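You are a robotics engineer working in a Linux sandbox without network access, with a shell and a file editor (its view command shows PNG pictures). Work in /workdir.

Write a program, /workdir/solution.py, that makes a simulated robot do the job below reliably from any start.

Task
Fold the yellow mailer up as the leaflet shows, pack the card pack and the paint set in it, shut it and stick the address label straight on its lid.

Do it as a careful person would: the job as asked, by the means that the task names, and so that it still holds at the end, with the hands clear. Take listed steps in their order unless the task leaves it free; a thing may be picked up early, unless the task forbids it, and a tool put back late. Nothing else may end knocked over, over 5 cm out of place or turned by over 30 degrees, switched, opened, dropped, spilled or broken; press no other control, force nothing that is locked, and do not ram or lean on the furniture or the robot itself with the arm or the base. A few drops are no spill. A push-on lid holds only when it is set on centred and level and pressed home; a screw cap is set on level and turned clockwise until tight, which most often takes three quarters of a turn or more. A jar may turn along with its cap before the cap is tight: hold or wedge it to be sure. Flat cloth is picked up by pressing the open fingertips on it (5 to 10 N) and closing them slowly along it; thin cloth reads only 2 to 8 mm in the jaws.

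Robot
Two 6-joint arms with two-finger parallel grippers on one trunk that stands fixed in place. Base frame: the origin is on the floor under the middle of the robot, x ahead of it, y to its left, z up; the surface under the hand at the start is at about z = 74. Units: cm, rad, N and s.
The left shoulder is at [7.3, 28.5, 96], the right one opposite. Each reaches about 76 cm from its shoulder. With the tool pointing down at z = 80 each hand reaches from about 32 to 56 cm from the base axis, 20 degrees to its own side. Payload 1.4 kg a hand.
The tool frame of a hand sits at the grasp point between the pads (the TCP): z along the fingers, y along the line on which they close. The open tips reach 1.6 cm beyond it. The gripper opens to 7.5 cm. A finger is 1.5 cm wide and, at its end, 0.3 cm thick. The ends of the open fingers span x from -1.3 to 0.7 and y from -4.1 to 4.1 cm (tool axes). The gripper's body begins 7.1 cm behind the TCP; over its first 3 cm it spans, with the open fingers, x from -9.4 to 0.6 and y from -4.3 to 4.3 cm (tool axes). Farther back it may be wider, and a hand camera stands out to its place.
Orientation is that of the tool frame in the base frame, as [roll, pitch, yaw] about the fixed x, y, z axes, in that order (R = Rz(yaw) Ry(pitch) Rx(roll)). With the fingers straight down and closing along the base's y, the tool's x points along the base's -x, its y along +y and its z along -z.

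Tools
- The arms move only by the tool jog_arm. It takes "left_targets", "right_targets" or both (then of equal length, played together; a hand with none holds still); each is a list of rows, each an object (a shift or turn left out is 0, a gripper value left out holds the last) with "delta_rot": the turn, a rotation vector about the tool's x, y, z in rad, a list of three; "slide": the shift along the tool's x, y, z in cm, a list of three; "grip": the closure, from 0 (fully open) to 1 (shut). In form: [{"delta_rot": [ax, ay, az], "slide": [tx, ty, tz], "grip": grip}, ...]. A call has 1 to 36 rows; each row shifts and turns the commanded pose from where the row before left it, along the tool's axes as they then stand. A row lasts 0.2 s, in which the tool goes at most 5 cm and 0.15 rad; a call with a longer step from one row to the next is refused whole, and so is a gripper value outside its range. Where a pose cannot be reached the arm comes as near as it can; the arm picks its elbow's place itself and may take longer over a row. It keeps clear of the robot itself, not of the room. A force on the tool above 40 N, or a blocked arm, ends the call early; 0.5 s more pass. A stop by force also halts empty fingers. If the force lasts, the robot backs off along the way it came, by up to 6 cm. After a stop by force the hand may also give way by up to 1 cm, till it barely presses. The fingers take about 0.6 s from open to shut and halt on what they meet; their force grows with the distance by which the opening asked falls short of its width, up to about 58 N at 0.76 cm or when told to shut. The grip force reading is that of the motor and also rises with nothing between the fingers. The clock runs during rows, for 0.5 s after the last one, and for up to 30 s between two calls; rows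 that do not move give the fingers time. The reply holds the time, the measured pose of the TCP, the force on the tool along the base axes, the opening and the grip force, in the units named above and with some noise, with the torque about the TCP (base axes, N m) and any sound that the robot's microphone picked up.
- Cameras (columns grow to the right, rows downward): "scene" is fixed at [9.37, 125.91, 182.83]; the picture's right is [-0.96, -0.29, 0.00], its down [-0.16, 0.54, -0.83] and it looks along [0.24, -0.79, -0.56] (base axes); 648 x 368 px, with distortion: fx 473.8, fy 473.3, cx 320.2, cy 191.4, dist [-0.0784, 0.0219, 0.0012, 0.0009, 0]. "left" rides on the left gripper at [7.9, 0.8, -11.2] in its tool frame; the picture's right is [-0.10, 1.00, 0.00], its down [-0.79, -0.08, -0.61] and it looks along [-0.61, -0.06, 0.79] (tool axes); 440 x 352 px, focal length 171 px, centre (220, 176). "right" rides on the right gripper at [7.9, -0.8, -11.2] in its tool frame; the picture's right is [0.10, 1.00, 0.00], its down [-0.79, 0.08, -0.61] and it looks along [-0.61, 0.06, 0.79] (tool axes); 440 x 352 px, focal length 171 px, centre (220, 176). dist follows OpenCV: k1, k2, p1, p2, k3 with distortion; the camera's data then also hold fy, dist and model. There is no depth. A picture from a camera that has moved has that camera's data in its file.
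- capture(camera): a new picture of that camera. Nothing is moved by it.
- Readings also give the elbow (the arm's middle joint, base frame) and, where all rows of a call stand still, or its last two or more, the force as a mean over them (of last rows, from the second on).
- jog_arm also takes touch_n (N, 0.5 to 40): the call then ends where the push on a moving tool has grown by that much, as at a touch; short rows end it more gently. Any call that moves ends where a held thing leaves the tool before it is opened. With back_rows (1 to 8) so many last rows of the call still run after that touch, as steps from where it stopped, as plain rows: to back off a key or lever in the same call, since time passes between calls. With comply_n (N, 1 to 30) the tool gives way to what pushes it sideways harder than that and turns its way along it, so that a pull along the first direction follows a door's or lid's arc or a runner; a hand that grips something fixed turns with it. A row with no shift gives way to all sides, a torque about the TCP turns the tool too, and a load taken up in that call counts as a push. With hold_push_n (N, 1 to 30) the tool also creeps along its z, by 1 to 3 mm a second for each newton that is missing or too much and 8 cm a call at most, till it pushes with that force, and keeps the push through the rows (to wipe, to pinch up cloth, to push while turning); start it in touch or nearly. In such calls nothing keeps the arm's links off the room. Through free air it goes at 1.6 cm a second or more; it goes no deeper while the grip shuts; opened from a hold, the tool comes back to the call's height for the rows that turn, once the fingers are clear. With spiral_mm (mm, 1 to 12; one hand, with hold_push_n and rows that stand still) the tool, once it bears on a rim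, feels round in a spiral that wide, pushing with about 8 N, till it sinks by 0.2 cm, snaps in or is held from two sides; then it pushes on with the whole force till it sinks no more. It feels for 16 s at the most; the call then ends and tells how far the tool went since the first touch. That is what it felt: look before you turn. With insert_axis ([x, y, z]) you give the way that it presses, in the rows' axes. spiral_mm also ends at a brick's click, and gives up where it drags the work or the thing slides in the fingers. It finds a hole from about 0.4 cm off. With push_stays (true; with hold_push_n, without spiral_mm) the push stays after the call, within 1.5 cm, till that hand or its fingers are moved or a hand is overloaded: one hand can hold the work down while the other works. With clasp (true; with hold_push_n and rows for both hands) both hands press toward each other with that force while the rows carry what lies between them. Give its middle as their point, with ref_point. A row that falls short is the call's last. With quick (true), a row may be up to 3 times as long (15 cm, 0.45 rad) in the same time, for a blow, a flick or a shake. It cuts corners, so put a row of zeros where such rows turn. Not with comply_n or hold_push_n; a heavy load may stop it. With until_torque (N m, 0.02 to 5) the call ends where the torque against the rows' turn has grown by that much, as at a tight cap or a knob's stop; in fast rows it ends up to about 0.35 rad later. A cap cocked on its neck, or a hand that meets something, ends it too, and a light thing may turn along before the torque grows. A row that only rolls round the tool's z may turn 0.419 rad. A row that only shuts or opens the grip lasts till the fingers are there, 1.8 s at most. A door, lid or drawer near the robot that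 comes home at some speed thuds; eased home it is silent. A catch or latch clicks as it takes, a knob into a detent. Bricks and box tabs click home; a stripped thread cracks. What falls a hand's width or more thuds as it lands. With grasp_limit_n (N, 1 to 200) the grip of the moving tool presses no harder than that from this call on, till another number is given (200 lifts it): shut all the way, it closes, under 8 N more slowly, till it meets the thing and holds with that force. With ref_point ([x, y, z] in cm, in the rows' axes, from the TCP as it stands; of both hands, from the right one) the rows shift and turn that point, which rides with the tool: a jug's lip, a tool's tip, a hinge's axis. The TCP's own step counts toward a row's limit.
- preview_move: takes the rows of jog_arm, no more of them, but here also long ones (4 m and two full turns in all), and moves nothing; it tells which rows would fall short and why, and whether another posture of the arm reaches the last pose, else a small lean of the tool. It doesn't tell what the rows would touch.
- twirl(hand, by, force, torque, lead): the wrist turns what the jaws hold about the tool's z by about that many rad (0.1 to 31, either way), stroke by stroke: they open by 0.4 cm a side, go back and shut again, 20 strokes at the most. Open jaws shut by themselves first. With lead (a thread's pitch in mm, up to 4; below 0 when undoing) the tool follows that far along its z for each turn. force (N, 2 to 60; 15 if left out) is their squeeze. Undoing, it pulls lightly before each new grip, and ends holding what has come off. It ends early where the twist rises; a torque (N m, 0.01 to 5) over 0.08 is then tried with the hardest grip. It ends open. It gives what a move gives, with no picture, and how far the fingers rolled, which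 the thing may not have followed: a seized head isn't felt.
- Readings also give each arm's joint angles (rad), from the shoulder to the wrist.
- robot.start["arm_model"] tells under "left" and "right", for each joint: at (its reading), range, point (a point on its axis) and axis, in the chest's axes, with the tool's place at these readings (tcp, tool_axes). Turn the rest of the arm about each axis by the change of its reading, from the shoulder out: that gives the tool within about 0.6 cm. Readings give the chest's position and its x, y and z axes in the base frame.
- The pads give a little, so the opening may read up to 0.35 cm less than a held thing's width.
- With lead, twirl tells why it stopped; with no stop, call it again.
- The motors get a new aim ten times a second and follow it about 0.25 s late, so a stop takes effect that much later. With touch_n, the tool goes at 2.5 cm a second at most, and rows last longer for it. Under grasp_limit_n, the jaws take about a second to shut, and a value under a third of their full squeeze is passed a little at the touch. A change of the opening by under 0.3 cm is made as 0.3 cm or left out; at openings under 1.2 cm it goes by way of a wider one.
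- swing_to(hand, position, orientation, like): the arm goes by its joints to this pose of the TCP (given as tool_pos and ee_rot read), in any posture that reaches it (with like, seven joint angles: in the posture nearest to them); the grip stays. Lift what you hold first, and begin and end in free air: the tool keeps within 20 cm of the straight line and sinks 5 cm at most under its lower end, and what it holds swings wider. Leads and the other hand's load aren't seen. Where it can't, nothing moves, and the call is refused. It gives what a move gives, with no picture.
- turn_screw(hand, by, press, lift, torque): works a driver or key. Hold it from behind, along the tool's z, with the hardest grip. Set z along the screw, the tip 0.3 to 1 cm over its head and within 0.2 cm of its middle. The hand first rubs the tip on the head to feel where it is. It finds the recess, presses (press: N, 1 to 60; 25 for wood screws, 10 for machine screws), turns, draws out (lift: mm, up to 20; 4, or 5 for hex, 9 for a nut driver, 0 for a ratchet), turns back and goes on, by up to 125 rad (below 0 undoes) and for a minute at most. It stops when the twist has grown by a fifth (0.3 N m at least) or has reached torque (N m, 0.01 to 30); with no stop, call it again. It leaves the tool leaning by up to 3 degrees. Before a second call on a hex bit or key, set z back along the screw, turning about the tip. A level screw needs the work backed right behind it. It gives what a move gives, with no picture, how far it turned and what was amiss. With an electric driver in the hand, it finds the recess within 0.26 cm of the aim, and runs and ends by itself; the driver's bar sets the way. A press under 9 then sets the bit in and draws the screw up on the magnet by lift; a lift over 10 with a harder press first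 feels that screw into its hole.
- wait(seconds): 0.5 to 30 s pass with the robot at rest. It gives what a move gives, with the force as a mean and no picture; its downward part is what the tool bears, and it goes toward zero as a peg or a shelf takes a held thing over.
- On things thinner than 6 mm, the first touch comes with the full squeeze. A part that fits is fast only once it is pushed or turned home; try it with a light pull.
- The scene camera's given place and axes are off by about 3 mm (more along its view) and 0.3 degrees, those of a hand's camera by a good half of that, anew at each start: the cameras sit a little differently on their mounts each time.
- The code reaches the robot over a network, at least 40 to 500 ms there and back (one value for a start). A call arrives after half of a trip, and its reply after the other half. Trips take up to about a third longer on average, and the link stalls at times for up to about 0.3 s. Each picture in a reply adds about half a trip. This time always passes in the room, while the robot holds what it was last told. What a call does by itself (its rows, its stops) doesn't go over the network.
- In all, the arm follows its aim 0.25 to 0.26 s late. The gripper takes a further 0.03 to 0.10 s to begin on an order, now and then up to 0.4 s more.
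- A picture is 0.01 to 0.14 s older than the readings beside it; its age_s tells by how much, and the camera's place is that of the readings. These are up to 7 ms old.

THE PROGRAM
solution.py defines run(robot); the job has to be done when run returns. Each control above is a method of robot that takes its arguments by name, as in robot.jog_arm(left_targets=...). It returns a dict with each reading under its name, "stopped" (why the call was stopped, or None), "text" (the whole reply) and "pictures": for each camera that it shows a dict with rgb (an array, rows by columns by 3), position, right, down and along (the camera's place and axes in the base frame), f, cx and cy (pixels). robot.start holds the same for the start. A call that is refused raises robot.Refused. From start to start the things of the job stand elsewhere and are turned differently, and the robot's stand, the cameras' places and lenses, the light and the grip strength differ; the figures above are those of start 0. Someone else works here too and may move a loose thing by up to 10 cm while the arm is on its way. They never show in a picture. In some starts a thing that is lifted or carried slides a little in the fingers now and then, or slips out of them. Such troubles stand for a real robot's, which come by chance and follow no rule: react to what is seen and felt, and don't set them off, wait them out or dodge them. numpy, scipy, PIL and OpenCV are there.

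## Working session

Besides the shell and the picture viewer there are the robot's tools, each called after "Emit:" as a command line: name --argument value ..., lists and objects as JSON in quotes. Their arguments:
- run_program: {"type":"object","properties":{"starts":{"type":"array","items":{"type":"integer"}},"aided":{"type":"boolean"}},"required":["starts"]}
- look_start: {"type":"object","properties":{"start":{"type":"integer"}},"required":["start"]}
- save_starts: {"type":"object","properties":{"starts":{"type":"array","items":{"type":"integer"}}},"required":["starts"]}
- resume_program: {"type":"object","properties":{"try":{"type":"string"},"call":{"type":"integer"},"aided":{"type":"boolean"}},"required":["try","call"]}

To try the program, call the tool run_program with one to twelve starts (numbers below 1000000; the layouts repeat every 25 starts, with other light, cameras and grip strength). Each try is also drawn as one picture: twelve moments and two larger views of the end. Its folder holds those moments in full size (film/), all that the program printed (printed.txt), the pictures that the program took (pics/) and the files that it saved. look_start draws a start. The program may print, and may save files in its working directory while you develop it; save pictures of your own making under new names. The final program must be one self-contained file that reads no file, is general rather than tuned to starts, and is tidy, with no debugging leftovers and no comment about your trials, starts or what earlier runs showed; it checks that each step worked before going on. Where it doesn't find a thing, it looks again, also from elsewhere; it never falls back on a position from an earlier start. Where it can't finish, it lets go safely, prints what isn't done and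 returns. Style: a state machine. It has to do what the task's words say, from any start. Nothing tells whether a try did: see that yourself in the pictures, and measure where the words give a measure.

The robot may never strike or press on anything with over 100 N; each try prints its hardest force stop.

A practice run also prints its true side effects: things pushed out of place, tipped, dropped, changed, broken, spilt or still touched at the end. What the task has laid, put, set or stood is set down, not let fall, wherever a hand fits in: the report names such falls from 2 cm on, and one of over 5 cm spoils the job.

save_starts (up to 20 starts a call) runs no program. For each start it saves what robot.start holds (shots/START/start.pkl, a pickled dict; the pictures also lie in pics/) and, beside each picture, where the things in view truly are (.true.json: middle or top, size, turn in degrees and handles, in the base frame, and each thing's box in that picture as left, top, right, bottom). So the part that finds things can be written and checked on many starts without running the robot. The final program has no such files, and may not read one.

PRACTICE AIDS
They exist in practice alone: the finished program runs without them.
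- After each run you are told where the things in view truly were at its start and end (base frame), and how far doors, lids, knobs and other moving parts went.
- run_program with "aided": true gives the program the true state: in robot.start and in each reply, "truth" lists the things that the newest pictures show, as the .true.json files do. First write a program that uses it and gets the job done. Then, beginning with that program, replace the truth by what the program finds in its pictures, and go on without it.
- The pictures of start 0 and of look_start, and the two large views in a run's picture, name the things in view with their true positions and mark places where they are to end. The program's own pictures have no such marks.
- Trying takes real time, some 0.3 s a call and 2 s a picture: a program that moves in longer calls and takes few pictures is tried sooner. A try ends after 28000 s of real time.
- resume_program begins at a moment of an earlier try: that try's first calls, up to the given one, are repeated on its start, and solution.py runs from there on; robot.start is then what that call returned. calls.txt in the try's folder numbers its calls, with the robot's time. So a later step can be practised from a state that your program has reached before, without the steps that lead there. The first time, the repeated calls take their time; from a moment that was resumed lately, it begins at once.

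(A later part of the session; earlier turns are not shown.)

```bash
cd /workdir; cat src/c_see.py
```

```text
# ---------------------------------------------------------------- pictures

def ramp(value, low, high):
    return np.clip((value - low) / (high - low), 0, 1)


def camera_of(picture):
    return pose(np.column_stack([picture['right'], picture['down'], picture['along']]), picture['position'])


def climb(score, x, steps, rounds):
    """Pattern search for the highest score, halving the steps each round."""
    x, best = np.array(x, float), score(x)
    for step in np.multiply.outer(0.5 ** np.arange(rounds), np.r_[np.diag(steps), -np.diag(steps)]):
        for _ in range(12):
            before = best
            for move in step:
                value = score(x + move)
                if value > best:
                    x, best = x + move, value
            if best == before:
                break
    return x, best


class View:
    """A picture, its camera's pose, and how far that pose may be off (rad, cm)."""

    def __init__(self, picture, camera, doubt=(0.004, 0.12)):
        self.picture, self.camera, self.doubt = picture, camera, doubt
        self.rgb = cv2.GaussianBlur(picture['rgb'].astype(np.float32), (0, 0), 0.5)
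        r, g, b = cv2.split(self.rgb)
        self.yellow = np.maximum(r - b, 0)
        self.card = ramp(self.yellow / (r + 10), 0.5, 0.62)
        dark = (np.abs(g - r) < 0.13 * g + 5) & (np.abs(r - b) < 0.35 * r + 8) & (g < 110)
        self.dark = cv2.morphologyEx(dark.astype(np.float32), cv2.MORPH_OPEN, np.ones((4, 4)))
        self.clear = 1 - cv2.dilate(self.dark, np.ones((5, 5)))

    def project(self, points):
        lens = self.picture
        local = apply(inv(self.camera), points)
        xy = local[..., :2] / np.maximum(local[..., 2:], 0.3)
        if 'dist' in lens:
            k1, k2, p1, p2 = lens['dist'][:4]
            r = np.minimum(np.sum(xy * xy, -1, keepdims=True), 2)
            xy = xy * (1 + k1 * r + k2 * r * r + 2 * (xy @ (p2, p1))[..., None]) + r * (p2, p1)
        return xy * (lens['f'], lens.get('fy', lens['f'])) + (lens['cx'] - 0.5, lens['cy'] - 0.5)

    @staticmethod
    def at(layer, pixels):
        return map_coordinates(layer, [pixels[..., 1], pixels[..., 0]], order=1, prefilter=False)

    def cover(self, shapes):
        """The pixels that convex shapes, each given by its corners, cover."""
        mask = np.zeros(self.card.shape, np.uint8)
        for corners in np.clip(self.project(shapes) * 8, -3e4, 3e4).round().astype(np.int32):
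            cv2.fillConvexPoly(mask, cv2.convexHull(corners), 1, shift=3)
        return mask

    def total(self, layer, shapes):
        mask = self.cover(shapes)
        return cv2.mean(layer, mask)[0] * cv2.countNonZero(mask)

    @cached_property
    def card_votes(self):
        return (2 * self.card - 1) * (1 - self.dark)


# ---------------------------------------------------------------- following the mailer

def edge_marks():
    """Marks along the panels' edges and the base's slots: panel, place, outward normal, crease (or -1)."""
    marks = []
    for index, (name, (parent, _, _, outline)) in enumerate(PANELS.items()):
        for a, b in zip(outline, np.roll(outline, -1, 0)):
            length = np.linalg.norm(b - a)
            normal = np.cross(vec(*(b - a), 0) / length, Z)
            for t in np.arange(0.35, length - 0.3, 0.5):
                x, y = a + (b - a) * t / length
                beyond = beside_panels((vec(x, y, 0) + 0.03 * normal)[None, None])[:, 0] < 0
                other = NAMES[beyond.argmax()] if beyond.any() else None
                crease = -1 if other is None else index if other == parent else NAMES.index(other)
                notch, tab = y < -11 and abs(x) < 1.3, abs(x) > 21.9 and 1.9 < abs(y) < 4.4
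                if not notch and not tab:
                    marks.append((index, (x, y, CARD / 2), normal, crease))
    for s, t, edge, y in product((1, -1), (1, -1), (1, -1), (2.4, 2.9, 3.4, 3.9)):
        marks.append((0, (8.65 * s - 0.21 * edge, t * y, CARD / 2), edge * X, -1))
    return map(np.array, zip(*marks))


def lineage(name):
    return [] if name is None else [name] + lineage(PANELS[name][0])


OWNER, MARK, OUTWARD, ON_CREASE = edge_marks()
CARRIES = np.array([[name in lineage(other) for other in NAMES] for name in NAMES])
CORNERS = np.array([np.resize(np.c_[outline, np.full(len(outline), CARD / 2)], (10, 3)) for *_, outline in PANELS.values()])
Edges = namedtuple('Edges', 'points pixels normals length broad')


def edges_in(view, mailers, marks):
    """How marks appear to a camera, for several states of the mailer; a hidden mark has no length."""
    frames = np.array([mailer.frames for mailer in mailers])
    bends = np.array([[mailer.angles[name] for name in NAMES] + [90] for mailer in mailers])
    R, origin = frames[..., :3, :3][:, OWNER[marks]], frames[..., :3, 3][:, OWNER[marks]]
    points, outward = (np.einsum('hnij,nj->hni', R, v[marks]) for v in (MARK, OUTWARD))
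    face = np.sign(np.sum((view.camera[:3, 3] - origin) * R[..., 2], -1, keepdims=True) - CARD / 2)
    points = points + origin + face * R[..., 2] * CARD / 2
    pixels = view.project(points)
    along = view.project(points + 0.5 * np.cross(R[..., 2], outward)) - pixels
    length = np.linalg.norm(along, axis=-1) + 1e-6
    normals = face * along[..., ::-1] * (-1, 1) / length[..., None]
    broad = np.sum((pixels - view.project(points - outward)) * normals, -1)

    eye, local = in_frames(frames, view.camera[None, :3, 3]), in_frames(frames, points)
    above, below = eye[..., 2] - CARD / 2, local[..., 2] - CARD / 2
    behind = below * np.sign(above) < -0.2
    crossing = eye + (local - eye) * (above / np.where(behind, above - below, 1))[..., None]
    hidden = np.any(behind & (beside_panels(crossing) < 0.1), axis=1)
    ahead = apply(inv(view.camera), points)[..., 2] > 2
    shown = ahead & ~hidden & (np.abs(bends[:, ON_CREASE[marks]]) > 35)
    return Edges(points, pixels, normals, np.minimum(length, 6) * shown, broad)


def contrast(view, edges, offsets, reach):
    """Step in yellow across edges at offsets (px), and whether card, and no robot, is seen there."""
    def layer(values, by):
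        return view.at(values, edges.pixels[..., None, :] + (offsets + by)[:, None] * edges.normals[..., None, :])

    inner, outer = layer(view.yellow, -reach), layer(view.yellow, reach)
    card = np.maximum(layer(view.card, -2), layer(view.card, 2) * (edges.broad[..., None] < 1.5))
    return np.abs(inner - outer), np.maximum(inner, outer) + 15, card, layer(view.clear, 0)


def support(views, mailers, marks):
    """How well pictures bear out the marks, and how well they could, for several states of the mailer."""
    found = possible = 0
    for view in views:
        edges = edges_in(view, mailers, marks)
        step, level, card, clear = (a[..., 0] for a in contrast(view, edges, np.zeros(1), 2))
        votes = card * (1.3 * ramp(step / level, 0.05, 0.25) + 0.7) - 1
        found, possible = found + np.sum(votes * clear * edges.length, 1), possible + np.sum(clear * edges.length, 1)
    return found, possible


def scan(views, mailer, name, spread, expected):
    """Try one flap at angles round the expected one."""
    angles = np.r_[mailer.angles[name], np.arange(max(expected - 3 * spread, -15), min(expected + 3 * spread, 172), 2.5)]
    mailers = [mailer.but({name: angle}) for angle in angles]
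    lowest = np.array([apply(other.frames, CORNERS)[..., 2].min() for other in mailers])
    scores = support(views, mailers, CARRIES[NAMES.index(name), OWNER])[0] - 100 * np.maximum(TABLE - lowest, 0)
    return mailers[np.argmax(scores - 4 * ((angles - expected) / spread) ** 2)]


def match(view, mailer, reach):
    """Marks that find an edge within reach (px): panels, points, misses (px), their gradients and weights."""
    edges = Edges(*(a[0] for a in edges_in(view, [mailer], slice(None))))
    offsets = np.arange(-reach, reach + 0.1, 0.5)
    step, level, card, clear = contrast(view, edges, offsets, 1)
    rows = np.arange(len(step))
    best = np.clip(np.argmax(step / level.max(1)[:, None] * card * clear * (1 - 0.5 * (offsets / reach) ** 2), 1), 1, len(offsets) - 2)
    a, b, c = (step[rows, best + k] for k in (-1, 0, 1))
    misses = offsets[best] + np.clip((c - a) / (4 * np.maximum(2 * b - a - c, 1e-3)), -0.5, 0.5)
    slopes = np.stack([np.sum((view.project(edges.points + 0.1 * axis) - edges.pixels) * edges.normals, 1) * 10
                       for axis in (X, Y, Z)], 1)
    noise = np.hypot(0.5, np.where(ON_CREASE < 0, 0.06, 0.15) * np.linalg.norm(slopes, axis=1))
    weights = ramp(b / level[rows, best], 0.06, 0.3) * (card * clear)[rows, best] * edges.length / 16 / noise ** 2
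    weights /= 1 + (misses / np.maximum(2 * noise, reach / 3)) ** 2
    used = weights > 0
    return OWNER[used], edges.points[used], misses[used], slopes[used], weights[used]


def snap(views, mailer, spreads, slide, reaches):
    """Fit the mailer, and the cameras within their doubt, to the edges. Also gives the fit's information matrix."""
    prior = np.r_[0.1 * slide, slide, slide, np.radians(spreads), np.repeat([view.doubt for view in views], 3)]
    total, first = np.zeros(len(prior)), 3 + len(NAMES)
    for reach in reaches:
        flaps = mailer.frames @ CREASES
        normal, pull = np.diag(prior ** -2.0), -total / prior ** 2
        for i, view in enumerate(views):
            owners, points, misses, slopes, weights = match(view, mailer, reach)
            R, eye = view.camera[:3, :3], view.camera[:3, 3]
            J = np.zeros((len(points), len(prior)))
            J[:, :3] = np.c_[np.cross(points - mailer.place[:3, 3], slopes)[:, 2], slopes[:, :2]]
            J[:, 3:first] = CARRIES.T[owners] * np.sum(
                np.cross(points[:, None] - flaps[:, :3, 3], slopes[:, None]) * flaps[:, :3, 0], -1)
            J[:, first + 6 * i:][:, :6] = -np.c_[np.cross(points - eye, slopes) @ R, slopes @ R]
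            normal, pull = normal + J.T * weights @ J, pull + J.T @ (weights * misses)
        x = np.linalg.solve(normal, pull)
        total += x
        place = flat_pose(*mailer.place[:2, 3] + x[1:3], yaw_of(mailer.place) + np.degrees(x[0]))
        mailer = Mailer(place, {name: mailer.angles[name] + np.degrees(d) for name, d in zip(NAMES, x[3:])})
        for view, change in zip(views, x[first:].reshape(-1, 6)):
            view.camera = view.camera @ twist(change)
    return mailer, normal


def silhouette(views, mailer):
    shapes = apply(mailer.frames, CORNERS)
    return sum(view.total(view.card_votes, shapes) for view in views)


def best_place(score, spots, yaws, step):
    """The highest scoring (x, y, yaw), sought from the best of some spots for each of some yaws."""
    starts = [max(((*spot, yaw) for spot in spots), key=score) for yaw in yaws]
    tops = sorted((climb(score, x, (step, step, 8), 2) for x in starts), key=lambda found: found[1])[-3:]
    return max((climb(score, x, (step / 4, step / 4, 2), 3) for x, _ in tops), key=lambda found: found[1])


def search(views, mailer, spots, yaws):
    """The mailer in the place where its outline covers most card and least else."""
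    x, _ = best_place(lambda x: silhouette(views, mailer.but({'place': flat_pose(*x)})), spots, yaws, 3)
    return mailer.but({'place': flat_pose(*x)})


def track(views, mailer, spreads):
    """The mailer as pictures show it, from a guess whose flaps may be off by their spreads (degrees).

    Also gives how well it fits: about 0.6 when it is right, and under 0.2 when it is not."""
    cameras, fits = [view.camera for view in views], []

    def misplaced(x):
        return mailer.but({'place': mailer.place @ flat_pose(*x, 0)})

    shift = climb(lambda x: silhouette(views, misplaced(x)) - 30 * x @ (x * (1, 1, 0.1)), np.zeros(3), (1, 1, 3), 3)[0]
    for guess in [mailer] + [misplaced(shift)] * int(np.abs(shift * (1, 1, 0.3)).max() > 0.4):
        for view, camera in zip(views, cameras):
            view.camera = camera
        for reaches in ((12, 8, 5), (6, 4)):
            guess = snap(views, guess, spreads, 1.0, reaches)[0]
            for name, spread in zip(NAMES, spreads):
                if spread > 3.5:
                    guess = scan(views, guess, name, spread, mailer.angles[name])
        guess = snap(views, guess, np.minimum(spreads, 5), 0.5, (4, 3, 3))[0]
        found, possible = support(views, [guess], slice(None))
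        fits.append((found[0], found[0] / (possible[0] + 60), guess))
    return max(fits, key=lambda fit: fit[0])[:0:-1]


def find_camera(view, mailer, rough):
    """Correct a camera's pose by the mailer as it is known. Gives the information matrix of that pose."""
    start, view.doubt = view.camera, (0.1, 3)

    def score(x):
        view.camera = start @ twist(np.r_[x, 0, 0, 0])
        return view.total(view.card_votes, apply(mailer.frames, CORNERS))

    if rough:
        score(climb(score, np.zeros(3), (0.04, 0.04, 0.04), 3)[0])
    return snap([view], mailer, np.full(len(NAMES), 0.01), 0.001, (16, 12, 8, 5, 3, 3, 3)[0 if rough else 2:])[1][-6:, -6:]


# ---------------------------------------------------------------- calibrating the arms

# A hand's joints, and its camera's mount, pose in the mailer's frame and that pose's weights.
Sighting = namedtuple('Sighting', 'side q mount camera weights')
ERROR_SPREADS = np.r_[[0.05] * 6, [0.003] * 3, [0.15] * 3, [0.01] * 3, [0.4] * 3, 0.001, 0.001, 0.001, 0.003, 0.004, 0.003]


def camera_pose(side, q, errors, mount, load=0.0):
    return true_pose(side, q, errors, load) @ twist(errors[6:12]) @ mount


def sighting(side, q, mount, view, mailer, rough):
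    """What a view of the flat mailer tells about a camera, or None if it does not fit."""
    information = find_camera(view, mailer, rough)
    found, possible = support([view], [mailer], slice(None))
    if found[0] < max(0.25 * possible[0], 80):
        return None
    spread = np.linalg.inv(information) + np.diag(np.repeat((0.002, 0.03), 3) ** 2)
    return Sighting(side, q, mount, inv(mailer.place) @ view.camera, np.linalg.cholesky(np.linalg.inv(spread)).T)


def fit_errors(sightings, place, errors):
    """The mailer's place and both arms' errors that explain the sightings, and how badly each of them fits."""
    spreads = np.tile(ERROR_SPREADS, 2)

    def unpack(x):
        return flat_pose(*x[:3]), dict(zip((1, -1), USUAL_ERRORS + (x[3:] * spreads).reshape(2, -1)))

    def misses(x):
        place, errors = unpack(x)
        gaps = np.array([inv(place @ s.camera) @ camera_pose(s.side, s.q, errors[s.side], s.mount) for s in sightings])
        gaps = np.c_[rotvec(gaps[:, :3, :3]), gaps[:, :3, 3]]
        return np.r_[np.einsum('nij,nj->ni', [s.weights for s in sightings], gaps).ravel(), x[3:]]

    x = np.r_[place[:2, 3], yaw_of(place), np.ravel([errors[side] - USUAL_ERRORS for side in (1, -1)]) / spreads]
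    fit = least_squares(misses, x, loss='soft_l1', f_scale=2, max_nfev=12)
    return *unpack(fit.x), np.sqrt(np.mean(fit.fun[:-len(spreads)].reshape(-1, 6) ** 2, 1))
```

```bash
cd /workdir; cat src/d_fold.py
```

```text
# ---------------------------------------------------------------- working flaps

# A way to do something: the hand, its (pose, opening, mailer) at key moments, its settings, its cost.
Way = namedtuple('Way', 'hand keys settings cost')
WIDTH = {name: ((outline - crease[:2]) @ away[:2]).max() for name, (_, crease, away, outline) in PANELS.items()}
INSET, ROOT, GAPE = 1.0, 1.5, 4.6
HEEL = vec(0.6, 0, -7.2)
LENGTH = {name: np.ptp(outline @ away[1::-1]) for name, (_, _, away, outline) in PANELS.items()}
YIELD = 0.0135    # N m that bend one centimetre of a crease for good


def back_off(M, by):
    return M @ pose(None, (0, 0, -by))


def span(begin, end, step):
    return np.linspace(begin, end, int(abs(end - begin) / step) + 2)


def unfold(mailer, story):
    """The states that a list of changes (flap angles, or 'place') leads through."""
    for change in story:
        mailer = mailer.but(change)
        yield mailer


def between(a, b, t):
    return Mailer(blend(a.place, b.place, t), {name: a.angles[name] * (1 - t) + b.angles[name] * t for name in NAMES})


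def milestones(mailer, story):
    """The states of a story from its start on, with one more between every two."""
    states = [mailer, *unfold(mailer, story)]
    return states + [between(a, b, 0.5) for a, b in zip(states, states[1:])]


def outward(flap):
    """The direction off a flap's outer face, but level where that would lead down."""
    return unit(np.maximum(-flap[:3, 2], (-1, -1, 0)))


def grasp(name, stance, depth):
    """Tool pose in a flap's frame with so much of the flap between the fingers."""
    along, slant, facing = stance
    R = turn(X, -90) @ turn(Y, slant) @ aim(-Z, facing * X)
    return tip_at(R, (along, max(WIDTH[name] - depth, ROOT) + 0.6 * abs(sind(slant)), 0))


class Folder(Arms):
    """The ways of getting hold of a flap and bending it."""

    floor = list(product((3, 5.5), (-1, 2.2), [CARD]))    # where a hand may hold the mailer down

    def choose(self, ways, touching, what, partner=None):
        """The way with the most room for its cost; room beyond 2 cm counts for little.

        The other arm counts as an obstacle if it has to stay where it is."""
        def score(room, cost):
            return np.minimum(np.minimum(room, 1.6 + 0.2 * room), 2.8) - cost

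        best, best_score = None, -np.inf
        for hand in dict.fromkeys(way.hand for way in ways):
            mine = [way for way in ways if way.hand is hand]
            other = self.other(hand).balls() if partner is None and self.other(hand).busy else partner
            poses = np.array([[key[0] for key in way.keys] for way in mine])
            costs, rooms = np.array([way.cost for way in mine]), hand.room(poses).min(1)
            order = np.argsort(-score(rooms, costs), kind='stable')
            for i in range(0, len(order), 12):
                some = [k for k in order[i:i + 12] if rooms[k] > 0 and score(rooms[k], costs[k]) > best_score]
                if not some:
                    continue
                keys = [key for k in some for key in mine[k].keys]
                gaps = self.clearance(hand, poses[some].reshape(-1, 4, 4), np.array([key[1] for key in keys]),
                                      np.array([key[2].frames for key in keys]), touching, other)
                for k, room in zip(some, np.minimum(rooms[some], gaps.reshape(len(some), -1).min(1))):
                    if room > 0 and score(room, costs[k]) > best_score:
                        best, best_score = mine[k], score(room, costs[k])
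        if best is None:
            raise Trouble('no room to ' + what)
        return best._replace(cost=2.8 - best_score)

    def park(self, hand):
        goal = pose(aim(vec(0.15, -0.25 * hand.side, -1), vec(-1, 0.8 * hand.side, 0)), (31, 30 * hand.side, 95))
        if distance(hand.target.pose, goal)[0] > 1:
            self.travel(hand, goal)

    def arrive(self, way, opening):
        """Bring a hand to the first pose of a way and look at the mailer from there."""
        other = self.other(way.hand)
        if not other.busy:
            self.park(other)
        self.travel(way.hand, way.keys[0][0], opening)
        before = self.mailer.place
        self.look(way.hand)
        shift, angle = distance(before, self.mailer.place)
        if shift > 2 or angle > 0.12:
            raise Trouble('the mailer has moved')

    # -- raising a flap from the table

    def astride(self, name, stance, inset, lean, opening):
        """Jaws astride a crease, one fingertip on the card `inset` inside it, leaning inward about that tip."""
        along, slant, facing = stance
        frame = self.mailer.flap(name, 0)
        R = frame[:3, :3] @ turn(X, lean) @ turn(Y, slant) @ aim(-Z, facing * X)
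        return tip_at(R, apply(frame, (along, -inset, CARD / 2 + 0.4 * abs(sind(slant)))), facing * opening / 2)

    def pinning(self, name, stance, inset, lean, opening, force=16):
        return pressing(self.astride(name, stance, inset, lean, opening), opening, -force * Z, stance[2] * opening / 2)

    def plan_flip(self, name, hands, alongs):
        ways = []
        for lean in (48, 42, 36, 30):
            raised = self.mailer.but({name: lean})
            for stance in product(alongs, (0, 12, -12, 25, -25), (1, -1)):
                at = partial(self.astride, name, stance, INSET, opening=OPEN)
                keys = [(shifted(at(0), 5 * Z), OPEN, self.mailer), (at(0), OPEN, self.mailer), (at(lean), OPEN, raised)]
                ways += [Way(hand, keys, (stance, lean), abs(stance[1]) / 40 + (48 - lean) / 12) for hand in hands]
        return self.choose(ways, ['table', name], 'flip a flap')

    def flip(self, name, way):
        """Pin the card with one finger, catch the flap's edge with the other and tip the hand over."""
        hand, (stance, lean) = way.hand, way.settings
        rest = self.mailer.angles[name]
        inset = INSET if rest > 8 else min(INSET, (OPEN - WIDTH[name]) / 2 + 0.1)
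        at = partial(self.pinning, name, stance, inset)
        reach = WIDTH[name] * cosd(rest) + inset
        asked = reach - 2.4
        self.move(hand, Target(shifted(at(-3, OPEN).pose, 0.7 * Z), OPEN))
        self.settle(hand)
        self.move(hand, at(-3, OPEN, force=0), at(-3, OPEN), speed=0.7)
        self.play({hand: [at(-3, reach)._replace(opening=asked)]}, grasp_limit_n=13)
        self.clench(hand)
        caught = hand.opening
        self.play({hand: [at(a, max(caught - a / 35, asked))._replace(opening=asked) for a in span(0, lean, 3.5)]})
        hand.target = hand.target._replace(opening=hand.opening)
        self.move(hand, at(lean - 12, OPEN, force=4), Target(shifted(at(5, OPEN).pose, 5 * Z)), spin=0.14)

    def clench(self, hand):
        """Wait until closing jaws stand still."""
        for _ in range(4):
            before = hand.opening
            self.wait(0.5)
            if abs(hand.opening - before) < 0.06:
                return

    # -- pinching a flap that stands off the table

    def around(self, name, stance, depth, angle):
        """Half-open jaws, set for a flap at `angle`, round its edge as it stands.

        Gives the pose clear of the edge, the pose with the outer finger on it, and how deep it is in the jaws."""
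        flap = self.mailer.flap(name, angle)
        edge = apply(self.mailer.flap(name), (0, WIDTH[name], -CARD / 2))
        depth = min(depth, (edge[2] - TABLE - 0.35 - 0.6 * abs(sind(stance[1]))) / max(flap[2, 1], 0.1))
        M = shifted(flap @ grasp(name, stance, depth), edge - apply(flap, (0, WIDTH[name], -GAPE / 2)))
        gap = GAPE / 2 - min((angle - self.mailer.angles[name]) / 30, 1.1)
        return shifted(M, gap * outward(flap)), M, depth

    def plan_pinch(self, name, hands, alongs, stories, depth=2.4, slants=(0, 12, -12, 25, -25)):
        """A stance in which to pinch a flap, and then to lead it through one of the stories."""
        ways = []
        for bend in (0, 18, 35, 47, 57):
            angle = self.mailer.angles[name] + bend
            plots = [milestones(self.mailer.but({name: angle}), story) for story in stories]
            for stance in product(alongs, slants, (1, -1)):
                M, _, deep = self.around(name, stance, depth, angle)
                hold = grasp(name, stance, deep)
                for rank, states in enumerate(plots):
                    keys = [(back_off(M, deep + 3.5), GAPE, self.mailer), (M, GAPE, self.mailer)]
                    keys += [(state.flap(name) @ hold, CARD, state) for state in states]
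                    cost = abs(stance[1]) / 60 + (bend / 50) ** 2 + 0.4 * rank
                    ways += [Way(hand, keys, (stance, depth, angle, stories[rank]), cost) for hand in hands]
        return self.choose(ways, ['table', name], 'pinch a flap')

    def pinch(self, name, way):
        hand, (stance, depth, angle, _) = way.hand, way.settings
        self.arrive(way, GAPE)
        clear, M, depth = self.around(name, stance, depth, angle)
        self.move(hand, back_off(clear, depth + 2), clear)
        self.settle(hand, 0.2)
        flap, bend = self.mailer.flap(name, angle), max(angle - self.mailer.angles[name], 0)
        near = depth * np.tan(np.radians(bend)) + 0.6
        closed = shifted(M, (near - GAPE) / 2 * flap[:3, 2])
        self.move(hand, M, Target(closed, near), speed=0.6)
        self.move(hand, Target(shifted(closed, bend / 80 * outward(flap)), 0), grasp_limit_n=12)
        self.rests = dict(self.mailer.angles)
        self.mailer = self.mailer.but({name: angle})
        self.grip(hand, name, grasp(name, stance, depth))

    # -- leading a pinched flap

    def grip(self, hand, name, hold):
        M = self.mailer.flap(name) @ hold
        self.move(hand, Target(M, 0), speed=0.7, grasp_limit_n=45)
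        self.clench(hand)
        if not 0.12 < hand.opening < 0.8:
            raise Trouble('the flap is not between the fingers')
        hand.busy = name, hold

    def bending(self, mailer, name, point, press):
        """Force and moment at a point of a flap that keep its creases bent.

        With `press`, the flap also has to hold the mailer down with that force."""
        screws, moments = [], []
        while name != 'base':
            angle, frame = mailer.angles[name], mailer.flap(name)
            give = 7 + 0.42 * abs(angle)
            self.rests[name] = np.clip(self.rests[name], angle - give, angle + give)
            if name[0] != 'rim':
                screws.append(np.r_[np.cross(frame[:3, 0], point - frame[:3, 3]) / 100, frame[:3, 0]])
                moments.append(YIELD * LENGTH[name] * (angle - self.rests[name]) / give)
            name = PANELS[name][0]
        down = vec(0, 0, -press, 0, 0, 0)
        scale = vec(0.3, 0.3, 0, 0.04, 0.04, 0.04) if press else np.repeat((1, 0.04), 3)
        return down + scale * np.linalg.lstsq(np.array(screws) * scale, moments - np.array(screws) @ down, rcond=0.05)[0]

    def lead(self, hand, story, press=0):
        """Take the pinched flap through a story."""
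        name, hold = hand.busy
        targets = []
        for state in unfold(self.mailer, story):
            shift, angle = distance(self.mailer.flap(name) @ hold, state.flap(name) @ hold)
            for t in span(0, 1, 1 / (max(angle / 0.07, shift / 1.2) + 0.1))[1:]:
                now = between(self.mailer, state, t)
                M = now.flap(name) @ hold
                targets.append(Target(M, 0, self.bending(now, name, M[:3, 3], press)))
            self.mailer = state
        self.move(hand, *targets)

    def relax(self, hand, names, press=0):
        """Ease the creases back to where they will rest."""
        self.lead(hand, [{name: self.rests[name] for name in names}], press)

    def let_go(self, hand):
        M, hand.busy = hand.target.pose, None
        self.move(hand, Target(M, 0), Target(M, 3), Target(M, 3), back_off(M, 7))

    # -- holding the mailer down

    def plan_hold(self, hand, beside):
        """Shut fingers on the base, out of the way in which the other hand will work."""
        partner = arm_balls(-hand.side, np.array([key[0] for key in beside.keys]), np.array([key[1] for key in beside.keys]))
        ways, states = [], [self.mailer] + [key[2] for key in beside.keys[::-2]]
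        for (x, y, z), ahead, inward, roll in product(self.floor, (0, 0.3, 0.6), (0.3, 0.6, 0.9), range(-90, 91, 30)):
            R = aim(vec(ahead, -inward * hand.side, -1), turn(Z, roll) @ -X)
            M = tip_at(R, apply(self.mailer.place, (-x * hand.side, y, z + 0.1)))
            ways.append(Way(hand, [(shifted(M, 6 * Z), 0.5, self.mailer)] + [(M, 0.5, state) for state in states],
                            inv(self.mailer.place) @ M, np.hypot(ahead, inward - 0.6) + 0.1 * x))
        return self.choose(ways, ['table'], 'hold the mailer down', partner=partner)

    def steadied(self, hand, plan, force=20):
        """A way from `plan`, with the other hand holding the mailer down clear of it."""
        holder = self.other(hand)
        if holder.busy:
            with suppress(Trouble):
                way = plan()
                if way.cost < 2.4:
                    return way
            self.lift_off(holder)
        way = plan()
        hold = self.plan_hold(holder, way)
        self.arrive(hold, 0.5)
        M = self.mailer.place @ hold.settings
        self.move(holder, shifted(M, 0.7 * Z), M, pressing(M, 0.5, -force * Z), speed=1.5)
        holder.busy = True
        return way

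    def lift_off(self, hand):
        M, hand.busy = hand.target.pose, None
        self.move(hand, M, shifted(M, 7 * Z))

    # -- sweeping a flap round with shut fingers

    def behind(self, mailer, name, R, spot):
        """Shut fingers that just touch the outer face of a flap, their tips near a spot of it."""
        flap, index = mailer.flap(name), NAMES.index(name)
        away = outward(flap)
        upright = abs(flap[2, 0]) < 0.5
        radius = spot[1] - 0.06 * max(90 - mailer.angles[name], 0) * upright
        M, shifts = tip_at(R, apply(flap, (spot[0], radius, 0))), np.arange(0, 8, 0.05)
        balls = apply(M, HAND_BALLS[:FINGERS, :3]) + shifts[:, None, None] * away
        gaps = panel_gaps(mailer.frames, balls.reshape(-1, 3))[index].reshape(-1, FINGERS) - RADII[:FINGERS]
        return shifted(M, shifts[gaps.min(1) < 0].max(initial=0) * away)

    def swept(self, name, angle):
        """The mailer with a flap pushed to an angle; a wall gives a little when its ear is pushed."""
        parent = PANELS[name][0]
        give = np.clip((angle - 90) / 60, 0, 1) * {'base': 0, 'lid': 12 + self.mailer.angles['lid']}.get(parent, 8)
        return self.mailer.but({name: angle, parent: self.mailer.angles[parent] - give})

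    def plan_sweep(self, name, hand, angle, spot):
        states = [self.swept(name, a) for a in np.linspace(self.mailer.angles[name] - 14, angle, 5)]
        ways = []
        for ahead, inward, roll in product((0, 0.2, 0.4, 0.6), (0, 0.2, 0.4, 0.6), range(-90, 91, 30)):
            R = aim(vec(ahead, -inward * hand.side, -1), turn(Z, roll) @ -X)
            keys = [(self.behind(state, name, R, spot), 0, state) for state in states]
            ways.append(Way(hand, [(shifted(keys[0][0], 5 * Z), 0, self.mailer)] + keys, (R, spot, angle),
                            np.hypot(ahead, inward - 0.2) + 0.6 * abs(R[1, 0])))
        return self.choose(ways, [name, 'table'], 'sweep a flap round')

    def sweep(self, name, way):
        hand, (R, spot, angle) = way.hand, way.settings
        self.arrive(way, 0)
        begin = self.mailer.angles[name]
        rest = max(0.58 * angle, begin)

        def at(a, rest):
            state = self.swept(name, a)
            force = YIELD * LENGTH[name] * np.clip((a - rest) / (7 + 0.42 * a), 0, 1) / spot[1] * 100
            return pressing(self.behind(state, name, R, spot), 0, force * state.flap(name)[:3, 2])

        start = at(begin - 14, begin)
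        self.move(hand, shifted(start.pose, 4 * Z), start, *(at(a, begin) for a in span(begin, angle, 12)))
        self.wait(1)
        self.move(hand, *(at(a, rest) for a in span(angle, rest - 12, 18)[1:]), shifted(at(rest - 12, rest).pose, 6 * Z))
        self.mailer = self.mailer.but({name: rest})

    # -- rolling a side wall over

    def cup(self, side, outer, bent, lean, slack, slant, y):
        """Jaws round a side wall: one fingertip on the inner wall, the other `slack` cm outside the outer wall."""
        rim = np.clip((bent - 135) * 1.3, 0, 90)
        mailer = self.mailer.but({('outer', side): outer, ('rim', side): rim, ('inner', side): bent - rim})
        R = mailer.flap(('outer', side), 0)[:3, :3] @ turn(X, -lean) @ turn(Y, slant * side) @ aim(-Z, side * X)
        touch = apply(mailer.flap(('inner', side)), (-y * side, 3.5, -CARD / 2))
        corner, across = mailer.flap(('rim', side))[:3, 3], side * R[:, 1]
        normal = -mailer.flap(('outer', side))[:3, 2]
        opening = max(across @ (touch - corner), normal @ (corner - touch) / -(normal @ across)) + CARD / 2 + slack
        opening = np.clip(opening, 0.6, OPEN)
        return tip_at(R, touch, side * opening / 2), opening, mailer

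    def cup_path(self, side, stance, step):
        (slant, lean), outer = stance, self.mailer.angles['outer', side]
        bent = self.mailer.angles['rim', side] + self.mailer.angles['inner', side]
        stages = np.array([(outer, bent - 22, lean, 1.5, slant, 0.5), (outer + 10, 88, lean, 0.6, slant, 0.5),
                           (74, 96, lean, 0, slant, 0.5), (89, 100, min(lean, 42), 0, slant, 0.5),
                           (89, 130, 24, 0, max(slant, 40), 1), (89, 150, 8, 0, max(slant, 44), 1.5)])
        keys = [self.cup(side, *(a * (1 - t) + b * t)) for a, b in zip(stages, stages[1:]) for t in np.arange(0, 1, step)]
        return [(back_off(keys[0][0], 5), keys[0][1], self.mailer)] + keys + [self.cup(side, *stages[-1])]

    def over_wall(self, side, opening, y=3.4, z=1.8):
        """Jaws deep over a rolled wall, the outer finger on it; at the usual depth the hand's heel is on the rim."""
        R = self.mailer.flap(('outer', side), 0)[:3, :3] @ turn(Y, 48 * side) @ aim(-Z, side * X)
        return tip_at(R, apply(self.mailer.place, (side * (9.45 - opening / 2), y, z)))

    def plan_roll(self, hand, side):
        ways = []
        for stance in product((20, 28, 35, 42), (50, 42, 35)):
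            keys = self.cup_path(side, stance, 1)
            keys.append((self.over_wall(side, 2.5, z=3.5), 2.5, keys[-1][2]))
            ways.append(Way(hand, keys, stance, abs(stance[0] - 35) / 50 + (50 - stance[1]) / 15))
        touching = ['table'] + [(part, side) for part in ('outer', 'rim', 'inner', 'front ear', 'back ear')]
        return self.choose(ways, touching, 'roll a side wall')

    def follow(self, hand, keys):
        """Take the fingertips along a path against the card's spring, pushing harder where they lag."""
        self.move(hand, *(Target(*key[:2]) for key in keys[:2]), grasp_limit_n=200)
        self.settle(hand, 0.2)
        force = np.zeros(3)
        for i in range(2, len(keys), 2):
            self.move(hand, *(pressing(M, opening, force) for M, opening, _ in keys[i:i + 2]), loose=True)
            force = np.clip(force + 2 * (apply(hand.target.pose, TIP * Z) - hand.tip()), (-3, -3, -7), (3, 3, 2))

    def roll(self, side, way):
        """Stand the outer wall up, fold the inner wall down over the ears and squeeze it till the rim gives."""
        hand = way.hand
        self.arrive(way, way.keys[0][1])
        self.follow(hand, self.cup_path(side, way.settings, 0.25))
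        hand.busy = True
        for _ in range(8):
            self.move(hand, *[pressing(self.over_wall(side, 1, 1.5, 3.6), 0, -5 * Z)] * 4, loose=True)
            if hand.opening < 1.05:
                return
        raise Trouble('the side wall does not close')

    def seat(self, hand, side):
        """Bend the rim with the heel of the hand, squeeze the tabs over their slots and press them in."""
        M = shifted(self.over_wall(side, 1), 0.3 * side * self.mailer.place[:3, 0])

        def heel(opening, force):
            return Target(M, opening, np.r_[-force * Z, np.cross(M[:3, :3] @ HEEL / 100, -force * Z)])

        def press(most):
            for _ in range(8):
                if -hand.target.push[2] < most - 2:
                    self.play({hand: [heel(hand.target.opening, min(8 - hand.target.push[2], most))]})

        clicks = self.clicks
        self.move(hand, Target(hand.pose, hand.opening), Target(hand.pose, 1.7), loose=True)
        self.move(hand, Target(shifted(M, 1.4 * Z), 3.4), heel(3.4, 2), speed=0.6, loose=True)
        for most in (24, 26, 30, 30):
            self.jaws(hand, 3.4)
            press(most)
            self.wait(0.5)
            self.move(hand, heel(3.4, 1), loose=True)
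            for opening in (1.02, 0, 1.6):
                self.jaws(hand, opening)
                press(most)
                self.wait(0.5)
            self.move(hand, heel(1.6, 0), loose=True)
            if self.clicks > clicks:
                return
        raise Trouble('the tabs do not click')
```

```bash
cd /workdir; cat src/e_pack.py src/f_label.py; cat dev/x5.py
```

```text
# ---------------------------------------------------------------- packing and shutting

GOODS = {'card pack': vec(9, 5.6, 1.8), 'paint set': vec(8.8, 5, 1.8)}
BERTHS = {'card pack': 3.0, 'paint set': -3.5}


class Packer(Folder):
    """Lays the goods in the box and shuts its lid."""

    def berth(self, name):
        return self.mailer.place @ pose(turn(Z, 90), (BERTHS[name], 0.3, CARD))

    def plan_pack(self, name):
        """A grip across an item, slanted so that the hand also fits in front of the upright lid."""
        ways, width = [], GOODS[name][1]
        for hand, slant, end in product(self.hands.values(), (34, 29, 39), (0, 180)):
            hold = tip_at(aim(vec(sind(slant), 0, -cosd(slant)), -X), (0.3, 0, 0.25 + 0.7 * sind(slant)))
            grip = pose(turn(Z, end)) @ hold
            here, there = self.goods[name] @ grip, self.berth(name) @ hold
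            keys = [(shifted(here, 7 * Z), OPEN), (here, OPEN), (shifted(there, 9 * Z), width), (there, width)]
            ways.append(Way(hand, [key + (self.mailer,) for key in keys], (grip, hold), abs(slant - 34) / 20))
        return self.choose(ways, ['table', 'goods'], 'take the ' + name)

    def pick(self, name, way):
        hand, (grip, _), size = way.hand, way.settings, GOODS[name]
        self.arrive(way, OPEN)
        M = self.goods[name] @ grip
        self.move(hand, shifted(M, 2.5 * Z))
        self.settle(hand)
        self.move(hand, M, speed=0.8)
        self.jaws(hand, 0, grasp_limit_n=30)
        self.clench(hand)
        if abs(hand.opening - size[1]) > 0.6:
            raise Trouble('the %s is not between the fingers' % name)
        corners = [(x, y * size[1], 0.9) for x in (-3, 0, 3) for y in (-0.25, 0.25)]
        hand.cargo = np.c_[apply(inv(grip), corners), np.full(6, 2)]
        self.move(hand, shifted(M, 3.5 * Z))

    def stow(self, name, hand, hold):
        """Set the item in the jaws down in its berth; `hold` is the tool's pose in the item's frame."""
        ahead = self.mailer.place[:3, 1]
        self.travel(hand, shifted(self.berth(name) @ hold, 9 * Z - 4 * ahead))
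        self.look(hand)
        M = self.berth(name) @ hold
        self.move(hand, shifted(M, 8 * Z - 0.7 * ahead))
        self.settle(hand)
        self.move(hand, shifted(M, 2.5 * Z), pressing(M, 0, -4 * Z), speed=1.2)
        width, hand.cargo = hand.opening, np.zeros((0, 4))
        self.jaws(hand, width + 0.9)
        self.move(hand, Target(M, width + 0.9), back_off(M, 2.5), shifted(back_off(M, 7), 4 * Z))

    def plan_tuck(self):
        return self.plan_pinch('tuck', list(self.hands.values()), (0, 2.5, -2.5),
                               [[{'lid': -6, 'tuck': angle}] for angle in (94, 86, 78)], slants=(0, 15, -15))

    def crease_tuck(self, way):
        """Lead the tuck flap forward, then open the jaws and take it on with the upper fingertip."""
        hand = way.hand
        self.pinch('tuck', way)
        self.lead(hand, way.settings[-1], press=5)
        M, flap, begin = hand.target.pose, self.mailer.flap('tuck'), self.mailer.angles['tuck']
        spot, upper = apply(inv(flap) @ M, TIP * Z) - CARD / 2 * Z, -np.sign(M[:3, 1] @ flap[:3, 2])
        hand.busy = None

        def at(angle, share, force):
            state = self.mailer.but({'tuck': angle})
            touch = apply(state.flap('tuck'), spot)
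            R = turn(self.mailer.place[:3, 0], -25 * share) @ M[:3, :3]
            opening = 1 + 2.6 * share
            push = force * unit(apply(state.flap('lid'), (spot[0], 0, 0)) - touch)
            return pressing(tip_at(R, touch, upper * opening / 2), opening, push, upper * opening / 2)

        self.move(hand, *(at(begin + (125 - begin) * t, t, 7) for t in np.linspace(0, 1, 9)), loose=True)
        self.move(hand, at(95, 1, 4), at(65, 1, 0), at(50, 1, 0), back_off(at(50, 1, 0).pose, 5), loose=True)
        self.mailer = self.mailer.but({'lid': 0, 'tuck': 62})

    def corner(self, facing, lid, tuck, pitch, slack):
        """Jaws round the lid's edge: one fingertip on the tuck flap, the other `slack` cm off the lid."""
        mailer = self.mailer.but({'lid': lid, 'tuck': tuck})
        R = mailer.place[:3, :3] @ turn(X, pitch) @ aim(-Z, facing * X)
        touch, crease = apply(mailer.flap('tuck'), (0, 3.8, -CARD / 2)), mailer.flap('tuck')[:3, 3]
        across, normal = -facing * R[:, 1], -mailer.flap('lid')[:3, 2]
        opening = max(across @ (crease - touch), normal @ (crease - touch) / (normal @ across)) + CARD / 2 + slack
        return tip_at(R, touch, facing * opening / 2), opening, mailer

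    def shut_path(self, stance, step):
        (facing, pitch), lid, tuck = stance, self.mailer.angles['lid'], self.mailer.angles['tuck']
        stages = np.array([(lid, tuck - 15, pitch, 2.2), (lid + 2, max(tuck, 90), pitch, 1.8),
                           (max(lid + 2, 10), 122, pitch - 6, 1.2), (max(lid + 2, 26), 150, pitch - 10, 0.2),
                           (50, 150, 32, 0), (72, 146, 50, 0)])
        keys = [self.corner(facing, *(a * (1 - t) + b * t)) for a, b in zip(stages, stages[1:]) for t in np.arange(0, 1, step)]
        return [(back_off(keys[0][0], 3), keys[0][1], self.mailer)] + keys + [self.corner(facing, *stages[-1])]

    def plan_shut(self):
        ways = [Way(hand, self.shut_path(stance, 1), stance, stance[1] / 20)
                for hand in self.hands.values() for stance in product((1, -1), (15, 22, 29, 36))]
        return self.choose(ways, ['lid', 'tuck', 'front'], 'shut the lid')

    def shut(self, way):
        """Bring the lid down with the tuck flap held in, let the flap spring out in the box and press the lid home."""
        hand, facing = way.hand, way.settings[0]
        self.arrive(way, way.keys[0][1])
        keys = self.shut_path(way.settings, 0.25)
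        self.follow(hand, keys)
        M, opening, state = keys[-1]
        spot = apply(inv(state.flap('lid')) @ M, (0, -facing * opening / 2, TIP))

        def on_lid(lid, force):
            R = self.mailer.place[:3, :3] @ aim(-Z, facing * X)
            touch = apply(self.mailer.flap('lid', lid), spot)
            return pressing(tip_at(R, touch, -facing * 3), 6, -force * Z, -facing * 3)

        self.move(hand, on_lid(72, 3), speed=0.5, spin=0.06, loose=True)
        for lid, force in ((80, 5), (90, 8), (90, 15)):
            self.move(hand, on_lid(lid, force), speed=0.7)
        self.wait(1)
        self.move(hand, on_lid(90, 0), shifted(on_lid(90, 0).pose, 8 * Z))
        self.mailer = self.mailer.but({'lid': 90, 'tuck': 90})


# ---------------------------------------------------------------- the label

LABEL = vec(7, 9)
STRIP, LID_TOP = 3.0, 6.3


def sloping(deg):
    return vec(0, cosd(deg), -sind(deg))


class Labeller(Packer):
    """Peels the label off its feeder and sticks it on the lid."""

    def label_spot(self):
        return self.mailer.place @ pose(None, (0, 0, LID_TOP))

    def on_label(self, stance, laid):
        """Tool pose in the frame of a label that is held by its near end and `laid` (0 to 1) from its far end on."""
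        pitch, slant, facing = stance
        hang = pitch + 7
        bend = vec(0, LABEL[1] / 2, 0) - STRIP * (sloping(hang * (1 - laid) ** 2) + sloping(hang * (1 - laid ** 2)))
        R = aim(sloping(pitch), facing * X) @ turn(Y, slant)
        return tip_at(R, bend - (1.8 * cosd(pitch) + 0.5 * abs(sind(slant))) * sloping(pitch) + 0.3 * R[:, 0])

    def plan_peel(self):
        """A pinch on the label's free end, as flat as the arm can make it both at the feeder and at the box."""
        ways = []
        for hand, stance in product(self.hands.values(), product((38, 46, 54, 62), (0, 20, -20, 35, -35), (1, -1))):
            here, spot = self.label @ self.on_label(stance, 1), self.label_spot()
            keys = [(back_off(here, 5), 6.5), (here, 6.5), (shifted(here, 9 * Z), 0),
                    (shifted(spot @ self.on_label(stance, 0), 3 * Z), 0), (spot @ self.on_label(stance, 1), 2.5)]
            ways.append(Way(hand, [key + (self.mailer,) for key in keys], stance, stance[0] / 40 + abs(stance[1]) / 40))
        return self.choose(ways, ['feeder', 'lid', 'tuck', 'front'], 'take the label')

    def peel(self, way):
        hand, stance = way.hand, way.settings
        self.arrive(way, 6.5)
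        M = self.label @ self.on_label(stance, 1)
        self.move(hand, back_off(M, 2))
        self.settle(hand)
        self.move(hand, M, speed=0.7)
        self.jaws(hand, 0, grasp_limit_n=30)
        self.clench(hand)
        self.move(hand, *(self.label @ self.on_label(stance, t) for t in (0.8, 0.6, 0.3, 0)), speed=0.6)
        self.move(hand, shifted(hand.target.pose, 4 * Z))
        hand.cargo = np.c_[apply(inv(self.on_label(stance, 0)), list(product((-2, 2), [3.4], [1]))), np.full(2, 2)]

    def lay(self, way):
        """Touch the label's far end on the lid, roll the rest down and draw the lower finger out from under it."""
        hand, stance = way.hand, way.settings
        self.travel(hand, shifted(self.label_spot() @ self.on_label(stance, 0), 3 * Z))
        self.look(hand)
        path = [self.label_spot() @ self.on_label(stance, t) for t in np.linspace(0, 1, 5)]
        self.move(hand, shifted(path[0], Z))
        self.settle(hand)
        self.move(hand, *path, speed=0.4)
        hand.cargo = np.zeros((0, 4))
        M = shifted(path[-1], 0.3 * Z)
        self.move(hand, Target(M, 2.2), speed=0.5, loose=True)
        self.move(hand, shifted(M, -2 * self.mailer.place[:3, 1]), shifted(M, 4 * Z - 4 * self.mailer.place[:3, 1]), speed=0.6)

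    def plan_rub(self):
        ways = []
        for hand, ahead, inward, facing in product(self.hands.values(), (0, 0.2), (0, 0.2, 0.4), (1, -1)):
            R = aim(vec(0, ahead, -1), -Y) if facing > 0 else aim(vec(inward * hand.side, ahead, -1), hand.side * X)
            keys = [(self.label_spot() @ tip_at(R, (0, y, z)), 4.4, self.mailer) for y, z in ((3, 4), (3, 0), (-3, 0))]
            ways.append(Way(hand, keys, R, ahead + inward + (facing < 0)))
        return self.choose(ways, ['lid', 'tuck', 'front', 'back'], 'press the label on')

    def rub(self, way):
        """Press the label on all over with the fingertips."""
        hand = way.hand
        self.arrive(way, 4.4)
        for opening, y in product((0.8, 4.4), (3.4, 1.1, -1.1, -3.4)):
            M = self.label_spot() @ tip_at(way.settings, (0, y, 0))
            self.move(hand, Target(shifted(M, 1.2 * Z), opening), M, *[pressing(M, opening, -10 * Z)] * 3, M,
                      shifted(M, 1.2 * Z), speed=1.2)
        self.move(hand, shifted(M, 7 * Z))

def done(job,h,tag):
    job.look(h); print(' =>',tag,show_angles(job.mailer.angles),job.mailer.place[:2,3],round(yaw_of(job.mailer.place))); checkpoint(job,tag)
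def s_flip(job,hs,n,A,need):
    f=job.plan_flip(n,hs,A); job.arrive(f,OPEN)
    for k in range(6):
        if job.mailer.angles[n]>need: break
        job.flip(n,f); job.look(f.hand); print(' flip',job.mailer.angles[n])
        if OFFLINE: job.mailer=job.mailer.but({n:21})
    checkpoint(job,'flipped')
def s_carry(job,hs,*p):
    w=job.plan_pinch('front',hs,[-4.5,4.5],[[{'place':flat_pose(*p)},{'front':a}] for a in (120,110,100)]); job.pinch('front',w); h=w.hand
    job.lead(h,w.settings[-1][:1],press=1); job.lead(h,w.settings[-1][1:],press=6); job.relax(h,['front'],3); job.let_go(h); done(job,h,'carried')
def s_pre(job,h,n,A,need):
    s_flip(job,[h],n,A,15)
    if job.mailer.angles[n]>need: return
    w=job.plan_pinch(n,[h],A,[[{n:a}] for a in (140,132,124,116)]); job.pinch(n,w)
    job.lead(h,w.settings[-1],press=5); job.relax(h,[n],3); job.let_go(h); done(job,h,'led')
def held(job,h,plan): return plan() if job.mailer.angles['outer',h.side]>80 else job.steadied(h,plan)
def sweeps(s): return [('front',160,(-4*s,4.8),76),(('front ear',s),148,(-.4*s,4),80),(('back ear',s),152,(0,4),82)]
def s_sweeps(job,h,s):
    for n,a,spot,need in sweeps(s):
        for k in range(2):
            if job.mailer.angles[n]<need: job.sweep(n,held(job,h,lambda:job.plan_sweep(n,h,a,spot))); done(job,h,'swept')
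def s_nudge(job,h,s):
    job.sweep('front',held(job,h,lambda:job.plan_sweep('front',h,97,(-4*s,4.8)))); done(job,h,'nudged')
def s_lift(job,h,s):
    o,i=('outer',s),('inner',s)
    w=held(job,h,lambda:job.plan_pinch(i,[h],[0,2*s,-2*s],[[{o:48,i:t-48},{o:96,i:t-96}] for t in (120,108,96)],slants=[s*a for a in (0,12,25,35,45)])); job.pinch(i,w)
    job.lead(h,w.settings[-1]); job.relax(h,[o,i]); job.let_go(h); done(job,h,'lifted')
def p_hoist(job,h,s):
    e=('back ear',s); b0=job.mailer.angles['back']
    return job.plan_pinch(e,[h],[s,0],[[{'back':b}] for b in (95,87,79,71,62,54) if b0+35<b<b0+65 or b0>37 and b==95],depth=2.8,slants=[-s*a for a in (0,10,20,30,40,50)])
def s_brace(job,h,s):
    w=job.plan_pinch('front',[h],[-5*s],[[{'front':89}]],slants=[-s*a for a in (15,25)]); job.pinch('front',w); job.lead(h,w.settings[-1],press=3); job.lead(h,[{}],press=10); checkpoint(job,'braced')
def s_hoist(job,h,s):
    e=('back ear',s); o=job.other(h)
    for k in range(5):
        w=p_hoist(job,h,s); job.pinch(e,w)
        if w.settings[-1][0]['back']>90: break
        job.lead(h,w.settings[-1],press=3); job.relax(h,['back',e],2); job.let_go(h); done(job,h,'hoisted')
    job.lead(h,[{}],press=4); job.relax(o,['front'],2); job.let_go(o); job.park(o)
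    job.lead(h,w.settings[-1],press=4); job.lead(h,[{'back':97}],press=9); job.mailer=job.mailer.but({'back':90}); checkpoint(job,'back up')
def s_roll(job,h,s):
    o=job.other(h)
    if s>0: job.lead(o,[{'back':88}],press=9)
    job.roll(s,job.plan_roll(h,s)); done(job,h,'squeezed')
def s_seat(job,h,s):
    o=job.other(h)
    if s>0: job.jaws(h,1.5); job.lead(o,[{'back':97}],press=9)
    if not OFFLINE: job.seat(h,s)
    if OFFLINE: job.mailer=job.mailer.but({(p,s):90 for p in ('outer','rim','inner','front ear','back ear')}); job.move(h,Target(job.over_wall(s,1.6),1.6))
    job.let_go(o)
    job.move(h,Target(job.over_wall(s,1,1,3.5),1.8),loose=True); job.move(h,pressing(job.over_wall(s,.9,1,3.5),0,-5*Z),loose=True)
    done(job,h,'rolled')
def s_pack(job,n):
    for k in range(4):
        try: w=job.plan_pack(n); job.pick(n,w); job.stow(n,w.hand,w.settings[1]); break
        except Trouble as e:
            print('trouble',e); h=w.hand; h.cargo=np.zeros((0,4)); job.move(h,Target(shifted(h.target.pose,3*Z),OPEN)); job.park(h); job.look(h)
    done(job,w.hand,'packed')
    print(n,apply(inv(job.mailer.place),job.goods[n][:3,3]),wrap(yaw_of(inv(job.mailer.place)@job.goods[n]),180))
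def s_wing(job,h,s):
    job.floor=[(3.2,y,CARD+1.8) for y in (-1,-2.8)]; n=('wing',s)
    for k in range(2):
        if job.mailer.angles[n]<87: job.sweep(n,job.steadied(h,lambda:job.plan_sweep(n,h,156,(s,4)),15)); done(job,h,'wing')
    job.lift_off(job.other(h))
def s_tuck(job): w=job.plan_tuck(); job.crease_tuck(w); done(job,w.hand,'tuck')
def s_shut(job): w=job.plan_shut(); job.shut(w); job.wait(2); done(job,w.hand,'shut')
PLAN=[eval('lambda j,L,R:'+c) for c in """s_flip(j,[L,R],'front',[-4.5,4.5,-7,7],20);s_carry(j,[L,R],39,0,-90)
s_pre(j,R,('back ear',1),[0,1,-1],50);s_pre(j,L,('back ear',-1),[0,1,-1],50);s_pre(j,R,('inner',1),[0,2,-2],55);s_pre(j,L,('inner',-1),[0,2,-2],55)
s_sweeps(j,R,1);s_lift(j,R,1);j.lift_off(L);s_brace(j,R,1);s_hoist(j,L,-1)
s_roll(j,R,1);s_seat(j,R,1);s_sweeps(j,L,-1);s_lift(j,L,-1);s_roll(j,L,-1);s_seat(j,L,-1);j.let_go(L);done(j,L,'box')
s_pack(j,'card pack');s_pack(j,'paint set');s_wing(j,R,1);s_wing(j,L,-1);s_tuck(j);s_shut(j)""".replace('\n',';').split(';')]
PLANS={0:PLAN,1:PLAN}
FROM=('063_start1',504,24)
def main(robot):
    job=restore(robot,*FROM[:2]) if FROM and not OFFLINE else fresh_job(robot); job.clicks=0; L,R=job.hands[1],job.hands[-1]
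    job.goods=goods_of(job.robot.truth)
    for h in (L,R):
        if not hasattr(h,'checks'): h.cargo=np.zeros((0,4)); h.rebase()
    if OFFLINE and FROM[2]>18: job.mailer=Mailer(flat_pose(40.4,-1.1,-92),{n:90 for n in NAMES if n not in('base','lid','tuck') and n[0]!='wing'}).but({('wing',1):92,('wing',-1):92,'tuck':64} if FROM[2]>23 else {})
    for f in PLANS[VAR][FROM[2] if FROM and (not OFFLINE or FROM[2]>18) else 0:]: f(job,L,R)
```

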